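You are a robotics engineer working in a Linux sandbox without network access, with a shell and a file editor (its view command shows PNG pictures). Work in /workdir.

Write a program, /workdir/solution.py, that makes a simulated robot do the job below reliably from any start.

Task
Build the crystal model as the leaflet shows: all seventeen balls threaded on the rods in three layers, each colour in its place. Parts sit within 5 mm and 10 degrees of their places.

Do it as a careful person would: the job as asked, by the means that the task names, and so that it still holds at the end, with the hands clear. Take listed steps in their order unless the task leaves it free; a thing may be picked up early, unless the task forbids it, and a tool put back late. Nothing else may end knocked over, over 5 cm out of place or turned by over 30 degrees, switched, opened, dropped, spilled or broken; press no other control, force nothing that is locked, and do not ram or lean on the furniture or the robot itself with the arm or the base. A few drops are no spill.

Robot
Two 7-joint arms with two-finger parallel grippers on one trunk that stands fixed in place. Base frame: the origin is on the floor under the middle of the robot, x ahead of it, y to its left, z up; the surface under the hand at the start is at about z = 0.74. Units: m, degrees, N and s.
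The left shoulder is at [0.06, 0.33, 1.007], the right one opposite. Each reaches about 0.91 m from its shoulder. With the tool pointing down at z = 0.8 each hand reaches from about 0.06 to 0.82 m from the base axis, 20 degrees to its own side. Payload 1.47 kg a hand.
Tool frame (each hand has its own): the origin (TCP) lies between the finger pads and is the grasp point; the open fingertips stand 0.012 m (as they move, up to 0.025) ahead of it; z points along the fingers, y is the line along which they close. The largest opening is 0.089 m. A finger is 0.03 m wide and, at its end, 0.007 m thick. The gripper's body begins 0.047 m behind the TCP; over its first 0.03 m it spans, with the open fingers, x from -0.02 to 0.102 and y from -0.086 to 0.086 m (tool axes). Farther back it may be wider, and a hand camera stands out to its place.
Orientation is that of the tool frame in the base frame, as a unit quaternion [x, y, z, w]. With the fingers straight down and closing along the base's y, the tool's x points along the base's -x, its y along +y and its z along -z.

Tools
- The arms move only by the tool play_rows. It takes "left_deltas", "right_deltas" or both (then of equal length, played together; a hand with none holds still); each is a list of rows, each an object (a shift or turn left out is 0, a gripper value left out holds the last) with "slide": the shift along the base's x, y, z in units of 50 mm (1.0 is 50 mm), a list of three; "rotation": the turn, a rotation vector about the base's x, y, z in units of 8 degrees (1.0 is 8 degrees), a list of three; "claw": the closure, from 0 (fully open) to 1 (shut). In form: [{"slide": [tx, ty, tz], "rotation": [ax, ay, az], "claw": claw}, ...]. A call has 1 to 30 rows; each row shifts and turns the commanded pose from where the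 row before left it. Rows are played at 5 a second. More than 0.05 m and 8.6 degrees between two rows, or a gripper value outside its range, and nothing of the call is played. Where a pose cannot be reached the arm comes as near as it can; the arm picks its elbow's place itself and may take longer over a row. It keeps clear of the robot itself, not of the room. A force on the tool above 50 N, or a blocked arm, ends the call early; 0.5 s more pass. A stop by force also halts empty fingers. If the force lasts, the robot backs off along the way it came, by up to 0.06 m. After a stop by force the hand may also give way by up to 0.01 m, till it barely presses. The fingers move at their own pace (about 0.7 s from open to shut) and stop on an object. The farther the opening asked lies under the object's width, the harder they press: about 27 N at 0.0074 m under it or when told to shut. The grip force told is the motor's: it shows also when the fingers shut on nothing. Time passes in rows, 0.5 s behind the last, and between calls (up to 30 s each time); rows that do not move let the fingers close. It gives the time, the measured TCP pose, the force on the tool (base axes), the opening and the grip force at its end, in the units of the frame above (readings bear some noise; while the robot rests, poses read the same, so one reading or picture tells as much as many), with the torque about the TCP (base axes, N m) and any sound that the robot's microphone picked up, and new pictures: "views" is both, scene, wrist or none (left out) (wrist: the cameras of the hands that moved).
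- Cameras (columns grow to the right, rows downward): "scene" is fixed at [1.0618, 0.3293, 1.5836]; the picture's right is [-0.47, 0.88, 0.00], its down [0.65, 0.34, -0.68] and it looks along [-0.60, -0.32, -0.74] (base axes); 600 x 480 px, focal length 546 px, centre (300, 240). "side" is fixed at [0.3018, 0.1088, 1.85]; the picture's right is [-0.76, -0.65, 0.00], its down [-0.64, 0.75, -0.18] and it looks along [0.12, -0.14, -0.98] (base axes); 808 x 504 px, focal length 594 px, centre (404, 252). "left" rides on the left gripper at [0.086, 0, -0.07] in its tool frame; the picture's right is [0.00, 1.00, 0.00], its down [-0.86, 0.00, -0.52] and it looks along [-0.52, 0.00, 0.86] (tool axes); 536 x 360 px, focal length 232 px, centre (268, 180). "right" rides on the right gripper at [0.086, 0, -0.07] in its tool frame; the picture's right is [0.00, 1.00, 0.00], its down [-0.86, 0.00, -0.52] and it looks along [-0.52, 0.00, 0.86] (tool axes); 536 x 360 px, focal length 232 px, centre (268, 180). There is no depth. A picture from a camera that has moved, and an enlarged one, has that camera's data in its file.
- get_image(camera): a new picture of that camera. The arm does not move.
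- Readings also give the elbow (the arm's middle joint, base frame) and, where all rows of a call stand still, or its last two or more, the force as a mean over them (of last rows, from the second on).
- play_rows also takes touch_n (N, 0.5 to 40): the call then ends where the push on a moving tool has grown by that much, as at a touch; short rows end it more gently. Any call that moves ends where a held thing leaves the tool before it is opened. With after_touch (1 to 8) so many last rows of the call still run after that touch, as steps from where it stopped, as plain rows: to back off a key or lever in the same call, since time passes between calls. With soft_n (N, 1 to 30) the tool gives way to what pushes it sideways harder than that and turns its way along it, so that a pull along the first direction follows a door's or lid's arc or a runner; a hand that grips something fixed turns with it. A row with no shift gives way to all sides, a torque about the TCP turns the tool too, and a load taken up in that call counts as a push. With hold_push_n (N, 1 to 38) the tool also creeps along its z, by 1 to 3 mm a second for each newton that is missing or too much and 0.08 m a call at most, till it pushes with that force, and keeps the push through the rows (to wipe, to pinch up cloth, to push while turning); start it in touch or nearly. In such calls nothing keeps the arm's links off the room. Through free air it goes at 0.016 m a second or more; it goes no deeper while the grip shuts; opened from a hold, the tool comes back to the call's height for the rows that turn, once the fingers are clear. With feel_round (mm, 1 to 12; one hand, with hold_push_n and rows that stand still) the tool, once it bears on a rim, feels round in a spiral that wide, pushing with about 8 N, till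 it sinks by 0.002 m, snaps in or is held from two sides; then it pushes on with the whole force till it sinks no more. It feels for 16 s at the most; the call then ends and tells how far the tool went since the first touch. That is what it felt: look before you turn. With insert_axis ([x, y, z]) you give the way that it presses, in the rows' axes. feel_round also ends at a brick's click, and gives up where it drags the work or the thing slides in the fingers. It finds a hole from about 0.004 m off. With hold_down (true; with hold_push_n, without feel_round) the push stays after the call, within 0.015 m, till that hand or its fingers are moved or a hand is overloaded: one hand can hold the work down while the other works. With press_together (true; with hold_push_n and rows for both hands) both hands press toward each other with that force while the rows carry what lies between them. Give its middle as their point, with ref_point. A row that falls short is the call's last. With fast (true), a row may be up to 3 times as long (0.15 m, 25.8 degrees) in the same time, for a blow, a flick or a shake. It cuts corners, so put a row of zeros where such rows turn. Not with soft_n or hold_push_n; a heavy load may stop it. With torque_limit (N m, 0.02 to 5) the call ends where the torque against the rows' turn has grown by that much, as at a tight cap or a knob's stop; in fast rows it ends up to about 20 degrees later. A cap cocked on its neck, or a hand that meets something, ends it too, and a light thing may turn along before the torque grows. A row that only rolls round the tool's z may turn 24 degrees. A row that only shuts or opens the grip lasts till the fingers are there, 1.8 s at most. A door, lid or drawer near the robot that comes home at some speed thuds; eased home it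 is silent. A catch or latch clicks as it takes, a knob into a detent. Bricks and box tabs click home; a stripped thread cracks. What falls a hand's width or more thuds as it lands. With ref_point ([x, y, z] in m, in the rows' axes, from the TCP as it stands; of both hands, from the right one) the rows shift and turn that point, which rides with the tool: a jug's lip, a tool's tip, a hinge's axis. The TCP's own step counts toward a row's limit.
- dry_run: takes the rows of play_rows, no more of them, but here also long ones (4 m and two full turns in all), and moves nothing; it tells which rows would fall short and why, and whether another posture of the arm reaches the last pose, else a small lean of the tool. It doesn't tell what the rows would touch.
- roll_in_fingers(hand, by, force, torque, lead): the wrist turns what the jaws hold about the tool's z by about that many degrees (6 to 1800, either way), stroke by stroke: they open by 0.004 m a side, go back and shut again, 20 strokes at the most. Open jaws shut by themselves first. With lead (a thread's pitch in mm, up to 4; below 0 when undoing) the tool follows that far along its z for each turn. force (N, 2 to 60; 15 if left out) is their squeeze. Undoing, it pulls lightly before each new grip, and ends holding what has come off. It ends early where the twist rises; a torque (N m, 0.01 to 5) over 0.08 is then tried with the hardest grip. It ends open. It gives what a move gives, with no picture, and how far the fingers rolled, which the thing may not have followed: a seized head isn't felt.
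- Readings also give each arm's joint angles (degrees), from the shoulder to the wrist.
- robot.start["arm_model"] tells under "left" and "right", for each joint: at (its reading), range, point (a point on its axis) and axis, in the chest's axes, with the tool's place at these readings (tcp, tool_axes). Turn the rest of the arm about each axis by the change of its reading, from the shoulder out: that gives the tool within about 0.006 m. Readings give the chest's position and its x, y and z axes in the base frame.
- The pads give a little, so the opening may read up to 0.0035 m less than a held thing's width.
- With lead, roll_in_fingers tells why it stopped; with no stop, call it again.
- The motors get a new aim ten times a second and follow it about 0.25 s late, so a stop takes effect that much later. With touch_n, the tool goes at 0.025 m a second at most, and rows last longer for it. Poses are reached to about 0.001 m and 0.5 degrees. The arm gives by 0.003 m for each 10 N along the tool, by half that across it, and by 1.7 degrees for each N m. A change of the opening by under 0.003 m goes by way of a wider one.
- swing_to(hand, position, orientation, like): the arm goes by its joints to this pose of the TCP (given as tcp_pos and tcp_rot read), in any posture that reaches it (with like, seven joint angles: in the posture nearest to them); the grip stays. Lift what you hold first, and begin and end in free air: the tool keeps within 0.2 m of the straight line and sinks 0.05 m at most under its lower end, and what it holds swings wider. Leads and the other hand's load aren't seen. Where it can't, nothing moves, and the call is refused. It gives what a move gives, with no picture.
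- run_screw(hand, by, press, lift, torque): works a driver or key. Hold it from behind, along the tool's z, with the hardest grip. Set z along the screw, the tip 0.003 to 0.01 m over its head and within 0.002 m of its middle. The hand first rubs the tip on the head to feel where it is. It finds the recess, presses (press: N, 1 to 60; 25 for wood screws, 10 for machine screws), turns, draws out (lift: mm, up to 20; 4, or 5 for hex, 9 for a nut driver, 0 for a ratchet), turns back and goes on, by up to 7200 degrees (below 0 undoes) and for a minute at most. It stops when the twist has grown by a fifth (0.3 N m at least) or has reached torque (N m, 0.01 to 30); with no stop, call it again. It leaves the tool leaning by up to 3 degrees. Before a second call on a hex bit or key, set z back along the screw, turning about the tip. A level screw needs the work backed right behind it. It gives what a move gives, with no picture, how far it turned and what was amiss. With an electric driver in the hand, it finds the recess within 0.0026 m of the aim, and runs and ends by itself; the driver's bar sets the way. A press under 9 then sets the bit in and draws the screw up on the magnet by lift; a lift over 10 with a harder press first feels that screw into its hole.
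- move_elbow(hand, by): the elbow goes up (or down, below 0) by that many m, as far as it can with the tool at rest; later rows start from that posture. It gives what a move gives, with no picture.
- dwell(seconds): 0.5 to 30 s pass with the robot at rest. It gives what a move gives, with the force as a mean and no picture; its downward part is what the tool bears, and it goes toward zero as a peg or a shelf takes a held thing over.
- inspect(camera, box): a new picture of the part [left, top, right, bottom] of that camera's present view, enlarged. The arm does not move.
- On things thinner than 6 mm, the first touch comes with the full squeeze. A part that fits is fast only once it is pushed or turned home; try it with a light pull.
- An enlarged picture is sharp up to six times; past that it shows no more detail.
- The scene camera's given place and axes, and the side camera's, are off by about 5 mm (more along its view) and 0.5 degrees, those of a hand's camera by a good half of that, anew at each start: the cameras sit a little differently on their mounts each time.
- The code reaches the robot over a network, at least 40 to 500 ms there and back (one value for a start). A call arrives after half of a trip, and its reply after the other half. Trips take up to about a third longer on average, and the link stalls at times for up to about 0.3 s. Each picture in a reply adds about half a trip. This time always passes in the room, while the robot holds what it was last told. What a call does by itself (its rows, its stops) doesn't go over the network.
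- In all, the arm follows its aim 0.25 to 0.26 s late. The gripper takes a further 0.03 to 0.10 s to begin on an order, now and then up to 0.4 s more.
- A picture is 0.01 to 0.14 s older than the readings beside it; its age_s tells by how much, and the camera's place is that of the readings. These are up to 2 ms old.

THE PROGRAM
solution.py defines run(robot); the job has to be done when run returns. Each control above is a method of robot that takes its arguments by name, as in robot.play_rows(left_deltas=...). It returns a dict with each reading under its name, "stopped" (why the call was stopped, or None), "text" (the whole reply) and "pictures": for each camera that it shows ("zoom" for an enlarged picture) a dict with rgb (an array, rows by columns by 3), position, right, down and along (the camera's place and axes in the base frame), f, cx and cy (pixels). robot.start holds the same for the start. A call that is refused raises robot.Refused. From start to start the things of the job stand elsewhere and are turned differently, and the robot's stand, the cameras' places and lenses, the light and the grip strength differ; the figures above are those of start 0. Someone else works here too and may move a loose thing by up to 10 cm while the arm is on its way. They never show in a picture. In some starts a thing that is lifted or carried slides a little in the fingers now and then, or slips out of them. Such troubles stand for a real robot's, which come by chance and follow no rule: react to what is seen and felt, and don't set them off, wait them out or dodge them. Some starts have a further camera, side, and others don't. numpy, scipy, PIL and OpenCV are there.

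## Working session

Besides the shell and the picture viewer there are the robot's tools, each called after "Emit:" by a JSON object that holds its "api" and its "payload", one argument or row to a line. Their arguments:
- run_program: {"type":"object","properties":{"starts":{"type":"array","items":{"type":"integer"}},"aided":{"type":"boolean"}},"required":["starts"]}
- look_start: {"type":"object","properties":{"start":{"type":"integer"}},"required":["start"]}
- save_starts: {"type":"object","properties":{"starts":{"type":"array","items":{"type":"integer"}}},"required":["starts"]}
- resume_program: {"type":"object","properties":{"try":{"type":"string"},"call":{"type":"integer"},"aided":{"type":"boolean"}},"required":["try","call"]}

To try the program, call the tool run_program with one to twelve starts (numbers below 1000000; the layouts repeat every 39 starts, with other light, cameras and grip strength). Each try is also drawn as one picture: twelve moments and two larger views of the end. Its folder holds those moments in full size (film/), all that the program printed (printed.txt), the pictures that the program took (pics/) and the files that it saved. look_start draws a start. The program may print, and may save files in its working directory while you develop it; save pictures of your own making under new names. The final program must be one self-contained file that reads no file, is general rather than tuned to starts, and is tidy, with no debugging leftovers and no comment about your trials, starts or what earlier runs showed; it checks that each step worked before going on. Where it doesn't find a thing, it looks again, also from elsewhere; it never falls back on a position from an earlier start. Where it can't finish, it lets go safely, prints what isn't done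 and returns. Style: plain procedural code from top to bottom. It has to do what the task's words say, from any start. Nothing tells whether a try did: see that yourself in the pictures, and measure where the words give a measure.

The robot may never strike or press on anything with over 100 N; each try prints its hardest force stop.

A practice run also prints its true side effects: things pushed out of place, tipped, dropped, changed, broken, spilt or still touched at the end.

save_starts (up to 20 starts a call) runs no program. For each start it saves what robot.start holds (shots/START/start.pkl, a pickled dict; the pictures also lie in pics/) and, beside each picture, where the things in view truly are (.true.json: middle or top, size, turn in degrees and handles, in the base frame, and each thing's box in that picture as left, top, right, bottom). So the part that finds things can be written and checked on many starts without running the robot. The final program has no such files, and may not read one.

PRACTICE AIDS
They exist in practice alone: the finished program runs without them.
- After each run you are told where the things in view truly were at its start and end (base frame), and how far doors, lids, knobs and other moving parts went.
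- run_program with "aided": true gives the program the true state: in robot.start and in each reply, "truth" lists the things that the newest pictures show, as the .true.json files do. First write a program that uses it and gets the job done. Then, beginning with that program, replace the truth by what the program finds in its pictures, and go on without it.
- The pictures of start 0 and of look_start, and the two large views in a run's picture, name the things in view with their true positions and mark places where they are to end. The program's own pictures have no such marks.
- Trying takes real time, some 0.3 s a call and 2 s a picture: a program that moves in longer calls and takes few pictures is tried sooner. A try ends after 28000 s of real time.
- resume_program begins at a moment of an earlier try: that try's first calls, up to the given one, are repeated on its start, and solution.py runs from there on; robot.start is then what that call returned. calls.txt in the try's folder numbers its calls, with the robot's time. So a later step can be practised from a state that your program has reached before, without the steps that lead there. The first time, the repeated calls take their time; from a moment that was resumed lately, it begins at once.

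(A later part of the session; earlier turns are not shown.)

View /workdir/tmp/l1.png

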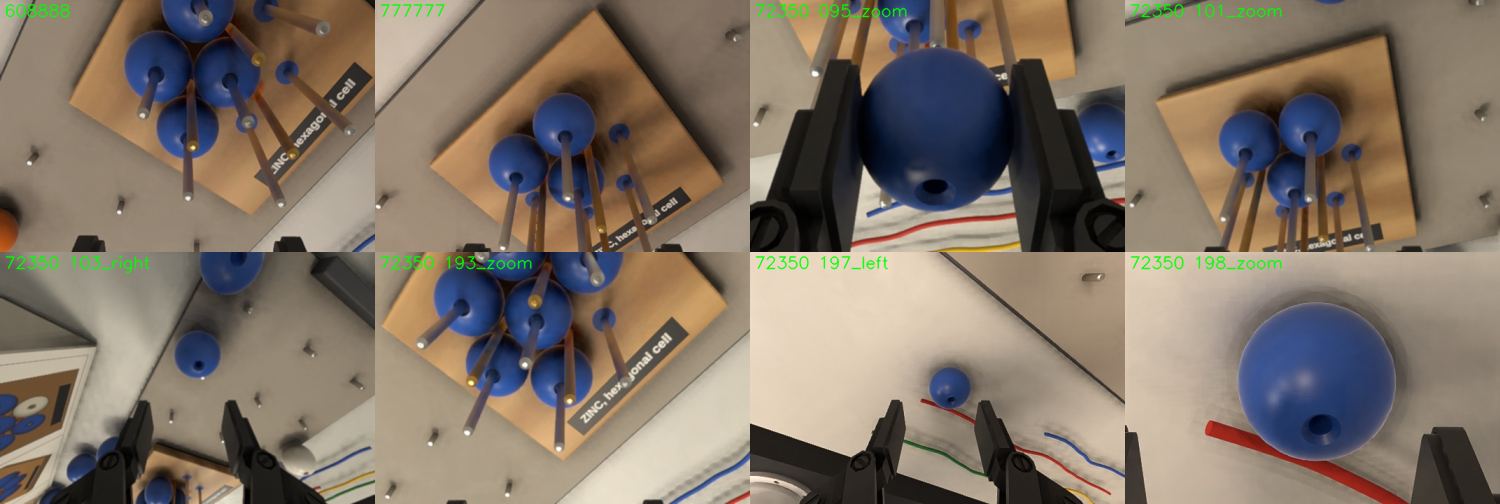

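```bash
cd /workdir && md5sum solution.py && ls dev bak && cat dev/build.sh && cat dev/trace.py && grep -n '"side"\|side' solution.py | head -40
```

```text
0636f70b584522c11380b0e07e7b1305  solution.py
bak:
p0_head.py
p1_vision.py
p2_kit.py
p3_arm.py
p4_look.py
p5_task.py
solution_014.py

dev:
base.py
boreset.py
build.sh
calib.py
ed.py
fake.py
fakes.sh
hdr.py
kin.py
lib.py
mont.py
p0_head.py
p1_vision.py
p2_kit.py
p3_arm.py
p4_look.py
p5_task.py
rel.py
stress.py
top.py
trace.py
truth.py
whiteset.py
#!/bin/bash
cd /workdir
if [ "$1" = final ]; then cat dev/p[0-9]_*.py > solution.py; else cat dev/p[0-9]_*.py dev/trace.py > solution.py; fi
python3 -c "import ast,sys; ast.parse(open('/workdir/solution.py').read())" && wc -l solution.py


# ---------------------------------------------------------------- practice only
import pickle as _pickle
_J = {"n": 0, "rec": [], "log": None}
def _r(v, n=4):
    return None if v is None else np.round(np.asarray(v, float), n).tolist()
def _p(pose):
    return _r(pose[:3]) + _r(np.degrees(pose[3:]), 0)
def _say(*a):
    text = " ".join(str(x) for x in a).replace("np.float64", "").replace("np.float32", "").replace(
        "the force on the tool changed by as much as was asked; the commanded pose now lies on the row's line, as far along as the tool got", "TOUCH")
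    print("%6.1f p%d" % (_J["job"].reading.get("time", 0) if "job" in _J else 0, _J["n"]), text, file=_J["log"], flush=True)
def _wrap(name, after=None, before=None):
    f = globals()[name]
    def g(*a, **k):
        if a and isinstance(a[0], SimpleNamespace) and hasattr(a[0], "robot"):
            _J["job"] = a[0]
        if before: before(*a, **k)
        out = f(*a, **k)
        if after: after(out, *a, **k)
        return out
    globals()[name] = g
def _ball(b):
    return None if b is None else (b.colour, _r(b.middle), _r(b.bore, 2), round(b.sure, 2))
def _geo(cam):
    return {k: v for k, v in cam.items() if k != "rgb"}
def _keep(kind, *values):
    _J["rec"].append((kind, _J["n"], *values))
def _count(f):
    def g(**k):
        _J["n"] += 1
        return f(**k)
    return g
class _Robot:
    def __init__(self, robot):
        self._robot = robot
    def __getattr__(self, name):
        value = getattr(self._robot, name)
        return _count(value) if name in ("get_image", "inspect") else value
_run = run
def run(robot):
    real = type(robot).__name__ != "Fake"
    _J["log"] = open("log.txt", "w") if real else None
    try:
        _run(_Robot(robot) if real else robot)
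    finally:
        if real:
            _pickle.dump(_J["rec"], open("rec.pkl", "wb"))
            _J["log"].close()
            log = open("log.txt").read()
            print({key: log.count(key) for key in ("=== step", "threaded True", "threaded False", "put down", "look False", "SEARCH", "left the tool", "STOP", "FAILED", "seated False", "DROPPED")}, "t", _J["job"].reading["time"])
_wrap("place_ball", before=lambda job, step: _say("=== step", len(job.built), step[1], _r(step[0][:2], 3), "known", len(job.balls)))
_wrap("choose_ball", lambda o, job, *a: _say("choose", _ball(o[0]), o[1], round(o[2], 2)))
_wrap("plan_move", lambda o, job, hand, poses, costs, *a, **k: _say("  plan", hand, "FAILED" if o is None else (_p(poses[o.index]), round(costs[o.index], 2)), "best", round(np.min(costs), 2)))
_wrap("make_move", lambda o, job, hand, move: _say("  went", hand, "" if o else "FAILED", "at", _r(pose_of(job, hand)[:3]), "q", _r(job.reading[hand + "_joint angles"], 0)))
_wrap("elbow_swing", lambda o, job, hand, poses: (o is None or len(o)) and _say("    swing", None if o is None else len(o), _p(poses[-1]), _r(job.reading[hand + "_joint angles"], 0)))
_wrap("look_at_ball", lambda o, job, hand, ball: _say("  look", o, _ball(ball)))
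_wrap("look_in_hand", lambda o, job, hand, offset: (_keep("hand", hand, offset, o and dict(vars(o))), _say("  in hand", o and (o.colour, _r(o.offset * 1000, 1), _r(o.bore, 2)), "was", _r(offset * 1000, 1), "w", opening(job, hand))))
_wrap("put_down", before=lambda job, hand, held: _say("put down"))
_wrap("search", before=lambda job, colour: _say("SEARCH", colour))
_wrap("thread", lambda o, job, *a: _say("threaded", o, _r(job.arms[a[0]].trim * 1000, 1), _r(job.arms[a[0]].bias * 1000, 1)))
_wrap("is_seated", lambda o, job, hand, step: (_keep("seat", hand, len(job.built), job.kit, job.arms[hand].mount), _say("seated", o)))
_wrap("look_for_dropped", before=lambda job, hand: _say("DROPPED", hand, _p(pose_of(job, hand))))
_wrap("match_base", lambda o, *a: _say("  base", _r(o[0]), round(o[1], 2)))
_wrap("fit_mounts", lambda o, sightings, frame: (_keep("mounts", [(h, _geo(c), d) for h, c, d in sightings], o), _say("  kit", len(sightings[-1][2]), _r(o[0]), {h: _r(m * 1000, 1) for h, m in o[1].items()}, round(o[2], 2))))
_wrap("match_leaflet", lambda o, *a: _say("  leaflet", _r(o[0], 3), round(o[1], 2)))
_wrap("note_balls", lambda o, job, cam, *a: a or _say("  noted", len(o), "known", {c: sum(b.colour == c for b in job.balls) for c in ("blue", "orange", "white")}))
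_wrap("play", lambda o, job, hand, poses, *a, **k: o or _say("    STOP", hand, job.reading["stopped"], "at", _p(pose_of(job, hand)), "aim", _p(poses[-1]), "F", job.reading[hand + "_ft_force"], "w", opening(job, hand)))
_wrap("set_fingers", before=lambda job, hand, width: _say("    fingers", width, "at", _r(pose_of(job, hand)[:3]), "F", job.reading[hand + "_ft_force"]))
_wrap("find_bore", lambda o, cam, middle, **k: _keep("bore", _geo(cam), middle, o))
_wrap("fit_ball", lambda o, cam, guess, *a: _keep("ball", _geo(cam), guess, a, o) if a != (0.12, 0.05) else None)
37:PEGS = [(x, side * y, -0.004) for x in (-0.075, 0.0, 0.075) for y in (0.136, 0.205, 0.2745) for side in (1, -1)]
178:        aside = (ring[..., :2] ** 2).sum(-1, keepdims=True) - along ** 2
179:        return along + np.sqrt(np.maximum(ring[..., 2:] ** 2 - aside, 0))
207:        sides = np.array(across(ray)) * spread
211:        colours = sample(cam["rgb"], project(cam, cam["eye"] + ray + (circle(72) @ sides)[:, None] * radii[:, None]))
216:        middle = cam["eye"] + unit(ray + shift @ sides) * OUTLINE / np.sin(np.arctan(spread * size))
222:    sides = np.array(across(unit(middle - cam["eye"]))) * RADIUS
223:    points = middle + (circle(16) @ sides)[:, None] * np.array([[0.3], [0.55], [0.8]])
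234:    """A picture's sharp edges as vectors of doubled angle, so that an edge counts whichever side is the brighter.
256:    The two sides of the ball that lie along the shaded direction are left out.
342:    """Points inside and around round patches (x, y, radius), with weights for which a plain match scores 1."""
417:    for along, aside, turn, step in ((0.1, 0.12, 0.12, 0.01), (0.012, 0.012, 0.06, 0.002)):
418:        frames = frame + grid(steps(along, step), steps(aside, step), [0], steps(turn, 6 * step))
434:        side=HANDS[hand], at=np.radians(model["at"]), range=np.radians(model["range"]),
529:    """How far a posture is from its bounds: the joints' stops, a straight arm or wrist, the bench's side, the trunk."""
531:    edge = max(arm.side * job.kit[1] + BENCH_SIDE, abs(shoulder[1]) + ELBOW_ROOM + 0.005)
535:        5 * np.array([edge - ELBOW_ROOM - arm.side * elbow[1], edge - 0.08 - arm.side * wrist[1],
536:                      arm.side * elbow[1] - 0.1, elbow[2] - shoulder[2] + 0.02])])
579:    fingers = [(x, side * (width / 2 + y), z, r) for x, y, z, r in finger for side in (1, -1) for width in widths]
591:    above, beside = z - LEAFLET_SIZE[1] * np.cos(LEAFLET_LEAN), np.abs(y) - LEAFLET_SIZE[0] / 2
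592:    return np.hypot(np.maximum(np.maximum(before, above), 0), np.maximum(beside, 0))
598:    aside = np.sign(y) * max(LEAFLET_SIZE[0] / 2 + 0.045 - abs(y), 0) if x > 0.015 else 0
599:    return from_frame(job.leaflet * [0, 0, 0, 1], [0, aside, HOVER])
616:    """How far the spheres stay from the bench and its sides, the kit, leaflet, model and these balls, at each pose.
627:            outside = np.abs(x - x0) - length, np.abs(y - y0) - width, z - top
628:            gaps = np.minimum(gaps, np.sqrt(sum(np.maximum(part, 0) ** 2 for part in outside)) - radius)
635:    aside = max(abs(arm.points[0, 1]), arm.side * job.kit[1] + TRAY_HALF[1] + 0.05)
636:    return np.array([arm.points[0, 0] + 0.33, arm.side * aside, TABLE_HEIGHT + 0.2])
652:        cost += 0.4 * (1 + np.cos(poses[:, 5] - 2.4 * job.attempt)) + (arm.side == (-1) ** (job.attempt // 3))
669:    """A path between two poses in free air, straight as seen from above; None if it passes the bench's side.
677:    sideways = clearance(job, shifted(poses, UP), spheres, [])
678:    if sideways.min() < min(sideways[0], 0) - 0.005:
681:    margin = np.minimum(margin, sideways) - 0.001
725:    """Takes up the arm's play, till the TCP stands sideways within the tolerance of the goal."""
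781:    """Takes a hand back to its own side, out of the way. False if it doesn't get there."""
881:        inside = (rays @ offset) ** 2 - offset @ offset + (RADIUS + 0.001) ** 2
882:        depth = np.where(inside > 0, rays @ offset - np.sqrt(np.abs(inside)), np.inf)
904:    """Checks that a step's ball rests in its seat: from where the hand is, and if need be from other sides."""
998:    for aside, turn in ((0, None), (0.08, 1.5), (-0.08, -1.5), (0, 0)):
999:        place = from_frame(job.leaflet, [0.07, aside, 0.11])
```

```bash
cd /workdir && sed -n 1,420p solution.py
```

```text
"""Builds the crystal model: threads seventeen balls on the ten rods, layer by layer, as the leaflet shows.

The hands' cameras first find the rods and the leaflet. Then, for each step, a hand looks at a ball closely, takes
it, measures how its bore lies in the fingers, feels it onto the rod, lets it slide down and checks that it sits.

Lengths are in m and angles in radians. A hand's pose is six numbers: the place of its TCP, how far it leans
about the base's x and y, and its yaw, which is not wrapped, so that the wrist never turns through its stop.
"""
from dataclasses import dataclass
from types import SimpleNamespace

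import cv2
import numpy as np
from scipy.ndimage import median_filter
from scipy.optimize import least_squares
from scipy.spatial.transform import Rotation

HANDS = {"left": 1, "right": -1}
UP = np.array([0.0, 0.0, 1.0])
DOWN = Rotation.from_quat([0, 1, 0, 0])

# A ball: its radius, that of its faceted outline, half its length along the bore, and the bore's rims (radius, level).
RADIUS = 0.02
OUTLINE = 0.01983
HALF_BORE = 0.0195
OUTER_RIM, INNER_RIM = (0.0046, 0.01946), (0.003, 0.0179)

# The kit, measured from the foot of its middle rod; x points away from the label.
PITCH = 0.041
BLUE_RODS = [(0.0, 0.0, 0.0)] + [(PITCH * np.cos(a), PITCH * np.sin(a), 0.0)
                                 for a in np.radians([30, -30, 90, -90, 150, -150])]
ORANGE_RODS = [(PITCH * np.cos(a) / 3 ** 0.5, PITCH * np.sin(a) / 3 ** 0.5, 0.0) for a in np.radians([60, -60, 180])]
ROD_LENGTH = 0.1083
ROD_RADIUS = 0.0025
DOT_RADIUS = 0.007
LABEL = [(-0.075, y, 0.0) for y in (-0.04, -0.02, 0.0, 0.02, 0.04)]
PEGS = [(x, side * y, -0.004) for x in (-0.075, 0.0, 0.075) for y in (0.136, 0.205, 0.2745) for side in (1, -1)]
TABLE_LEVEL, TRAY_LEVEL = -0.0234, -0.0154
TRAY_HALF = np.array([0.119, 0.329])
BASE_HALF = np.array([0.086, 0.08])
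# Its tray, base and handles as blocks: x and y of the middle, half length, half width, level of the top.
BLOCKS = np.array([[0, 0, *TRAY_HALF, TRAY_LEVEL], [0, 0, *BASE_HALF, 0],
                   [0, 0.325, 0.051, 0.007, 0.001], [0, -0.325, 0.051, 0.007, 0.001]])
# The bench around it.
BENCH_SIDE = 0.59
BENCH = ((-0.46, 0.35), (-BENCH_SIDE, BENCH_SIDE))
TABLE_HEIGHT = 0.74

# The leaflet's steps: the rod, the colour, and how high the ball's middle comes to rest.
STEPS = ([(rod, "blue", 0.0195) for rod in BLUE_RODS] + [(rod, "orange", 0.0517) for rod in ORANGE_RODS]
         + [(rod, "blue", 0.084) for rod in BLUE_RODS[:-1]] + [(BLUE_RODS[-1], "white", 0.084)])
# The leaflet itself: how far it leans back, its size, and its blue patches (along its foot, up the sheet, radius).
LEAFLET_LEAN = np.radians(28)
LEAFLET_SIZE = (0.425, 0.31)
LEAFLET_PATCHES = np.array([(-0.137, 0.072, 0.036), (-0.001, 0.09, 0.038), (-0.001, 0.219, 0.017),
                            (0.13, 0.089, 0.013), (0.08, 0.125, 0.012), (-0.052, 0.263, 0.012)])

# The hand: its openings, where its fingertips end, and how far past a ball's middle they may reach.
WIDE, AROUND_BALL, LET_GO, HOLDING, SQUEEZE = 0.0887, 0.054, 0.05, 0.035, 0.028
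FINGERTIP = 0.0235
GRIP_DEPTHS = (0.014, 0.011, 0.008)
GRIP_PITCHES = np.radians([-36, -24, -12, 0, 12, 24, 33, 45, 53, 61])

# The arm: its links, and the room that its elbow needs.
UPPER_ARM, FOREARM, FOREARM_KINK = 0.298, 0.351, np.radians(12.7)
WRIST_BEHIND, WRIST_ASIDE = 0.247, 0.076
ELBOW_ROOM = 0.14

# How often a step is tried, and how often its ball may miss the seat.
ATTEMPTS, MISSES = 16, 3

# The motions: heights over a ball and over a rod's tip, how far a rod is to be in the bore, and speeds.
HOVER, OVER_ROD = 0.05, 0.012
LEAST_INSERTION, FULL_INSERTION = 0.0055, 0.012
FREE_SPEED, CARRY_SPEED, TURN_SPEED = 0.22, 0.13, np.radians(38)
ROW_TIME = 0.2


@dataclass(eq=False)
class Ball:
    """A loose ball as far as it is known.

    Doubt is how far off its middle may be, sure how plainly it showed. Its bore is taken as upright till it has been
    looked at closely, and is None if no mouth showed then; blind holds the directions from which none did.
    """
    middle: np.ndarray
    colour: str
    doubt: float = np.inf
    sure: float = 0.0
    bore: tuple = (0, 0, 1)
    blind: tuple = ()


class Stuck(Exception):
    """The job can't be carried on; the message says why."""


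# ---------------------------------------------------------------- pictures

def unit(v):
    v = np.asarray(v, float)
    return v / np.linalg.norm(v, axis=-1, keepdims=True)


def across(axis):
    """Two unit vectors square to each other and to the axis (or to each of many axes)."""
    first = unit(np.cross(axis, [0.61, 0.79, 0.02]))
    return first, np.cross(axis, first)


def grid(*ranges):
    """All combinations of the given values, one to a row."""
    return np.stack(np.meshgrid(*ranges, indexing="ij"), -1).reshape(-1, len(ranges))


def steps(reach, step):
    """Values a step apart, from minus to plus the reach."""
    return np.arange(-reach, reach + 1e-9, step)


def circle(count):
    angle = np.arange(count) * 2 * np.pi / count
    return np.stack([np.cos(angle), np.sin(angle)], 1)


def camera(picture):
    """A picture, slightly smoothed, with its camera's data."""
    return {"rgb": cv2.GaussianBlur(picture["rgb"].astype(np.float32), (0, 0), 0.8),
            "eye": np.array(picture["position"]),
            "axes": np.stack([picture["right"], picture["down"], picture["along"]], 1),
            "f": picture["f"],
            "centre": np.array([picture["cx"], picture["cy"]]) - 0.5}


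def remounted(cam, mount):
    """The camera, corrected by its mount's shift and turn (in its own axes)."""
    return {**cam, "eye": cam["eye"] + cam["axes"] @ mount[:3], "axes": cam["axes"] @ cv2.Rodrigues(mount[3:])[0]}


def project(cam, points):
    local = (points - cam["eye"]) @ cam["axes"]
    return cam["centre"] + cam["f"] * local[..., :2] / np.maximum(local[..., 2:], 1e-3)


def in_picture(cam, points, border=0):
    pixel = project(cam, points)
    return ((pixel >= border) & (pixel < np.array(cam["rgb"].shape[1::-1]) - border)).all(-1)


def sample(image, pixels):
    """The image's values at a grid of pixels (rows by columns by 2)."""
    return cv2.remap(image, pixels.astype(np.float32), None, cv2.INTER_LINEAR, borderMode=cv2.BORDER_REPLICATE)


def tints(rgb):
    """How blue, how orange and how wood-brown each colour is, from 0 to 1."""
    red, green, blue = np.moveaxis(rgb + 4.0, -1, 0)
    warm = np.log(red / blue)
    redness = np.log(red / green)
    is_blue = np.clip((-warm - 0.25) / 0.3, 0, 1) * np.clip((np.log(blue / green) - 0.1) / 0.15, 0, 1)
    is_orange = np.clip((warm - 0.7) / 0.3, 0, 1) * np.clip((redness - 0.45) / 0.15, 0, 1)
    is_wood = np.clip((warm - 0.45) / 0.2, 0, 1) * (1 - is_orange)
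    return {"blue": is_blue, "orange": is_orange, "wood": is_wood}


def fit_ring(edges, radii, slack, stretch):
    """Fits a circle to edge strengths given along spokes (spokes by radii; radius 1 is the expected one).

    Its middle may lie slack off, its radius stretch. Gives the shift, the radius and the share of spokes that agree.
    """
    spokes = circle(len(edges))
    step = radii[1] - radii[0]
    strong = np.sqrt(np.maximum(edges, 0) / (np.percentile(edges.max(1), 60) + 1e-9)).clip(0, 1)
    candidates = grid(steps(slack, 2 * step), steps(slack, 2 * step), 1 + steps(stretch, step))

    def curve(ring):
        along = ring[..., :2] @ spokes.T
        aside = (ring[..., :2] ** 2).sum(-1, keepdims=True) - along ** 2
        return along + np.sqrt(np.maximum(ring[..., 2:] ** 2 - aside, 0))

    rows = np.arange(len(edges))
    index = np.rint((curve(candidates) - radii[0]) / step).astype(int).clip(0, len(radii) - 1)
    ring = candidates[np.argmax(strong[rows, index].sum(1))]
    design = np.column_stack([spokes, np.ones(len(edges))])
    for reach in (3.5, 2.5):
        near = np.abs(radii - curve(ring)[:, None]) < reach * step
        peak = np.where(near, edges, -np.inf).argmax(1).clip(1, len(radii) - 2)
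        before, top, after = edges[rows, peak - 1], edges[rows, peak], edges[rows, peak + 1]
        good = (top > before) & (top >= after) & (strong[rows, peak] > 0.35)
        if good.mean() < 0.25:
            return ring[:2], ring[2], 0.0
        found = radii[peak] + step * 0.5 * (after - before) / np.maximum(2 * top - before - after, 1e-9)
        for _ in range(4):
            miss = np.where(good, found - curve(ring), 0)
            weighted = design.T * good / (1 + (miss / (0.6 * step)) ** 2)
            ring = ring + np.linalg.solve(weighted @ design + 0.05 * np.eye(3), weighted @ miss)
    return ring[:2], ring[2], np.mean(good & (np.abs(curve(ring) - found) < 1.2 * step))


def fit_ball(cam, guess, slack=0.25, stretch=0.1):
    """The middle of the ball near the guess, from its outline, and the share of the outline that was seen."""
    middle = np.array(guess, float)
    for leeway, growth in ((slack, stretch), (0.04, 0.04)):
        distance = np.linalg.norm(middle - cam["eye"])
        ray = (middle - cam["eye"]) / distance
        spread = np.tan(np.arcsin(OUTLINE / distance))
        sides = np.array(across(ray)) * spread
        step = np.clip(0.45 / (spread * cam["f"]), 0.008 if leeway < 0.1 else 0.015, 0.04)
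        count = int((1.5 * leeway + growth) / step) + 5
        radii = 1 + step * np.arange(-count, count + 1)
        colours = sample(cam["rgb"], project(cam, cam["eye"] + ray + (circle(72) @ sides)[:, None] * radii[:, None]))
        slopes = np.gradient(colours, axis=1)
        shading = median_filter(slopes, (1, 2 * round(6 / (step * spread * cam["f"])) + 1, 1), mode="nearest")
        edges = np.linalg.norm(slopes - shading, axis=2) / np.sqrt(colours.mean(2) + 20)
        shift, size, share = fit_ring(edges, radii, leeway, growth)
        middle = cam["eye"] + unit(ray + shift @ sides) * OUTLINE / np.sin(np.arctan(spread * size))
    return middle, share


def ball_colour(cam, middle):
    """The colour of the ball at this place, or None if it has none of the three."""
    sides = np.array(across(unit(middle - cam["eye"]))) * RADIUS
    points = middle + (circle(16) @ sides)[:, None] * np.array([[0.3], [0.55], [0.8]])
    colours = sample(cam["rgb"], project(cam, points))
    tint = {name: value.mean() for name, value in tints(colours).items()}
    for name in ("blue", "orange"):
        if tint[name] > 0.5:
            return name
    pale = sum(tint.values()) < 0.45 and np.percentile(colours.mean(2), 30) > 0.5 * np.median(cam["rgb"][::8, ::8])
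    return "white" if pale else None


def edge_field(cam, blur, floor):
    """A picture's sharp edges as vectors of doubled angle, so that an edge counts whichever side is the brighter.

    Their length nears 1 where an edge stands out from the picture's grain by far more than the floor.
    """
    image = 20 * np.sqrt(cam["rgb"] + 8)
    image -= cv2.GaussianBlur(image, (0, 0), 2.5)
    right, down = (cv2.Sobel(image, cv2.CV_32F, *order, scale=0.125) for order in ((1, 0), (0, 1)))
    field = np.dstack([(right ** 2 - down ** 2).sum(2), 2 * (right * down).sum(2), (right ** 2 + down ** 2).sum(2)])
    field = cv2.GaussianBlur(field, (0, 0), blur)
    return field[..., :2] / (field[..., 2:] + floor * (np.median(field[..., 2]) + 0.01))


def agreement(cam, field, rings):
    """How well a picture's edges run along rings of points (rings by points by 3), at each point: up to 1."""
    pixels = project(cam, rings).astype(np.float32)
    tangents = (np.roll(pixels, 1, 1) - np.roll(pixels, -1, 1)).view(np.complex64)[..., 0] ** 2
    return -(sample(field, pixels).view(np.complex64)[..., 0] * tangents.conj()).real / (np.abs(tangents) + 1e-9)


def find_bore(cam, middle, shaded=(0, 0, 0)):
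    """The direction from a ball's middle to the mouth of its bore in a close-up; None if no mouth shows.

    The two sides of the ball that lie along the shaded direction are left out.
    """
    best = facing = unit(cam["eye"] - middle)
    horizon = RADIUS / np.linalg.norm(cam["eye"] - middle)
    rough, fine = (1.3, 0.03, 1.2, 2, 0.42), (0.1, 0.006, 0.5, 30, -1)
    for reach, step, blur, floor, needed in (rough, fine):
        field = edge_field(cam, blur, floor)
        offsets = grid(steps(reach, step), steps(reach, step))
        angle = np.linalg.norm(offsets, axis=1, keepdims=True)
        axes = np.cos(angle) * best + np.sinc(angle / np.pi) * offsets @ np.array(across(best))
        axes = axes[(axes @ facing > horizon + 0.2) & (np.abs(axes @ shaded) < 0.7)]
        spokes = circle(24) @ np.stack(across(axes), 1)
        outer, inner = (agreement(cam, field, middle + level * axes[:, None] + radius * spokes)
                        for radius, level in (OUTER_RIM, INNER_RIM))
        inner_shown = (axes[:, None] - spokes) @ facing > horizon
        scores = (outer + inner * inner_shown).sum(1) / (1 + inner_shown).sum(1)
        if scores.max() < needed:
            return None
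        best = axes[np.argmax(scores)]
    return best


def at_height(cam, point, height):
    """Where the line of sight through a point reaches this height."""
    return cam["eye"] + (point - cam["eye"]) * (height - cam["eye"][2]) / (point - cam["eye"])[..., 2:]


def outlines(cam, middles, count):
    """So many points on the outline of a ball at each of these places."""
    return middles[:, None] + OUTLINE * circle(count) @ np.stack(across(unit(middles - cam["eye"])), 1)


def spot_balls(cam, places, allowed):
    """What looks like a ball at the allowed ones of a grid of places: the middle, colour and sureness of each."""
    shown = allowed & in_picture(cam, places, 6)
    if not shown.any():
        return []
    field = edge_field(cam, 0.8, 3)
    roundness = np.zeros(shown.shape, np.float32)
    roundness[shown] = np.concatenate([agreement(cam, field, outlines(cam, some, 24)).mean(1)
                                       for some in np.array_split(places[shown], shown.sum() // 2000 + 1)])
    balls = []
    for place in places[(roundness > 0.35) & (roundness == cv2.dilate(roundness, np.ones((15, 15))))]:
        nearby = place + grid(steps(0.003, 0.001), steps(0.003, 0.001), steps(0.002, 0.002))
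        arcs = agreement(cam, field, outlines(cam, nearby, 72)).reshape(len(nearby), 12, 6).mean(2)
        best = np.argmax(arcs.sum(1))
        # The faintest arcs count the most: a chance pattern seldom closes the ring.
        sure = np.average(np.sort(arcs[best]), weights=np.repeat([3, 1], 6))
        colour = ball_colour(cam, nearby[best]) if sure > 0.25 else None
        if colour and (colour != "white" or sure > 0.37):
            balls.append((nearby[best], colour, sure))
    return balls


# ---------------------------------------------------------------- the kit and the leaflet

def from_frame(frame, points):
    """Points of an upright frame (x, y, z, yaw; or of many such frames) in the robot's base frame."""
    x, y, z = np.moveaxis(np.asarray(points, float), -1, 0)
    x0, y0, z0, yaw = np.moveaxis(frame, -1, 0)[..., None] if frame.ndim > 1 else frame
    cos, sin = np.cos(yaw), np.sin(yaw)
    return np.stack([x0 + cos * x - sin * y, y0 + sin * x + cos * y, z0 + z], -1)


def to_frame(frame, points):
    cos, sin = np.cos(frame[3]), np.sin(frame[3])
    return (points - frame[:3]) @ np.array([[cos, -sin, 0], [sin, cos, 0], [0, 0, 1]])


def warmth(rgb):
    """How much redder than blue each colour is."""
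    return np.log((rgb[..., 0] + 4) / (rgb[..., 2] + 4))


def best_frame(layers, frames, points, weights):
    """The frame in which weighted points best match the layers (a camera and an image each), and its score."""
    scores = []
    for some in np.array_split(frames, len(frames) // 4000 + 1):
        placed = from_frame(some, points).astype(np.float32)
        values = sum(sample(image, project(cam, placed)) * in_picture(cam, placed) for cam, image in layers)
        scores.append(values @ weights)
    scores = np.concatenate(scores)
    return frames[np.argmax(scores)], scores.max()


def patch_pattern(patches, spokes):
    """Points inside and around round patches (x, y, radius), with weights for which a plain match scores 1."""
    rings = [(x + reach * cos, y + reach * sin, sign * radius ** 0.5) for x, y, radius in patches
             for reach, sign in ((0.7 * radius, 1), (1.2 * radius + 0.003, -1)) for cos, sin in circle(spokes)]
    rings = np.array(rings)
    return rings[:, :2], 2 * rings[:, 2] / np.abs(rings[:, 2]).sum()


def spot_base(cams):
    """About where the wooden base stands: the square of its size that is most warmly coloured against its border."""
    rows, columns = np.arange(0.2, 1.05, 0.005), steps(0.65, 0.005)
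    points = grid(rows, columns, [TABLE_HEIGHT - TABLE_LEVEL]).reshape(len(rows), len(columns), 3)
    total = 0
    for cam in cams:
        colours = sample(cam["rgb"], project(cam, points))
        warm = (warmth(colours) - np.median(warmth(cam["rgb"]))).clip(0, 0.4) * in_picture(cam, points)
        total = total + cv2.blur(warm, (31, 31)) - cv2.blur(warm, (45, 45))
    return points[np.unravel_index(np.argmax(total), total.shape)]


def match_base(cam, guess, reach, yaws):
    """The kit's frame near a guess, from its blue dots and black label, and how well it matches (up to about 1)."""
    dots, weights = patch_pattern([(x, y, DOT_RADIUS) for x, y, _ in BLUE_RODS], 4)
    dots = np.column_stack([dots, np.zeros(len(dots))])
    layers, frame = [(cam, -warmth(cam["rgb"]))], np.array(guess)
    rough, fine = (steps(reach, 0.003), steps(min(yaws, np.pi / 6), 0.07)), (steps(0.003, 0.001), steps(0.06, 0.02))
    for shifts, turns in (rough, fine):
        frame, score = best_frame(layers, frame + grid(shifts, shifts, [0], turns), dots, weights)
    if yaws > np.pi / 6:
        # The dots look the same at each sixth of a turn; the label tells which one it is.
        frames = frame + grid([0], [0], [0], np.arange(-2, 4) * np.pi / 3)
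        frame, _ = best_frame(layers, frames, LABEL, np.ones(len(LABEL)))
    return frame, score


def fit_dots(cam, frame):
    """For each blue dot whose outline shows plainly: the rod, and the pixel of its middle."""
    radii = 1 + steps(0.7, 0.03)
    found = []
    for rod in BLUE_RODS:
        middle = from_frame(frame, rod)
        spokes = np.column_stack([circle(48), np.zeros(48)]) * DOT_RADIUS
        warm = warmth(sample(cam["rgb"], project(cam, middle + spokes[:, None] * radii[:, None])))
        shift, _, share = fit_ring(np.gradient(warm, axis=1), radii, 0.3, 0.12)
        if share > 0.5:
            found.append((rod, project(cam, middle + DOT_RADIUS * np.append(shift, 0))))
    return found


def fit_mounts(sightings, frame):
    """What explains the sightings of the dots best: the kit's frame, each hand's errors, and the typical miss.

    A sighting is a hand, its picture's uncorrected camera, and the dots found in it. A hand's errors are those of its
    camera's mount (six numbers) and its bias: how far off the arm takes the kit to be (three).
    """
    usual_errors = np.tile(np.repeat([0.003, 0.005, 0.0005], 3), 2)

    def misses(values):
        errors = dict(zip(HANDS, values[4:].reshape(2, 9)))
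        found = [[(values[2] + TABLE_LEVEL - TABLE_HEIGHT) / 0.005], values[4:] / usual_errors]
        for hand, cam, dots in sightings:
            rods, pixels = map(np.array, zip(*dots))
            places = from_frame(values[:4], rods) + errors[hand][6:]
            found.append((project(remounted(cam, errors[hand][:6]), places) - pixels).ravel() / cam["f"] / 0.0012)
        return np.concatenate(found)

    fit = least_squares(misses, np.append(frame, np.zeros(18)), loss="soft_l1", x_scale=0.001)
    return fit.x[:4], dict(zip(HANDS, fit.x[4:].reshape(2, 9))), np.median(np.abs(fit.fun))


def match_leaflet(cams, kit):
    """The frame at the middle of the leaflet's foot, somewhere behind the kit, and how well its pictures match."""
    points, weights = patch_pattern(LEAFLET_PATCHES, 6)
    points = points[:, 1:] * [np.sin(LEAFLET_LEAN), 0, np.cos(LEAFLET_LEAN)] + points[:, :1] * [0, 1, 0]
    layers = [(cam, tints(cam["rgb"])["blue"]) for cam in cams]
    frame = np.append(from_frame(kit, [0.22, 0, TABLE_LEVEL]), kit[3])
    for along, aside, turn, step in ((0.1, 0.12, 0.12, 0.01), (0.012, 0.012, 0.06, 0.002)):
        frames = frame + grid(steps(along, step), steps(aside, step), [0], steps(turn, 6 * step))
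        frame, score = best_frame(layers, frames, points, weights)
    return frame, score
```

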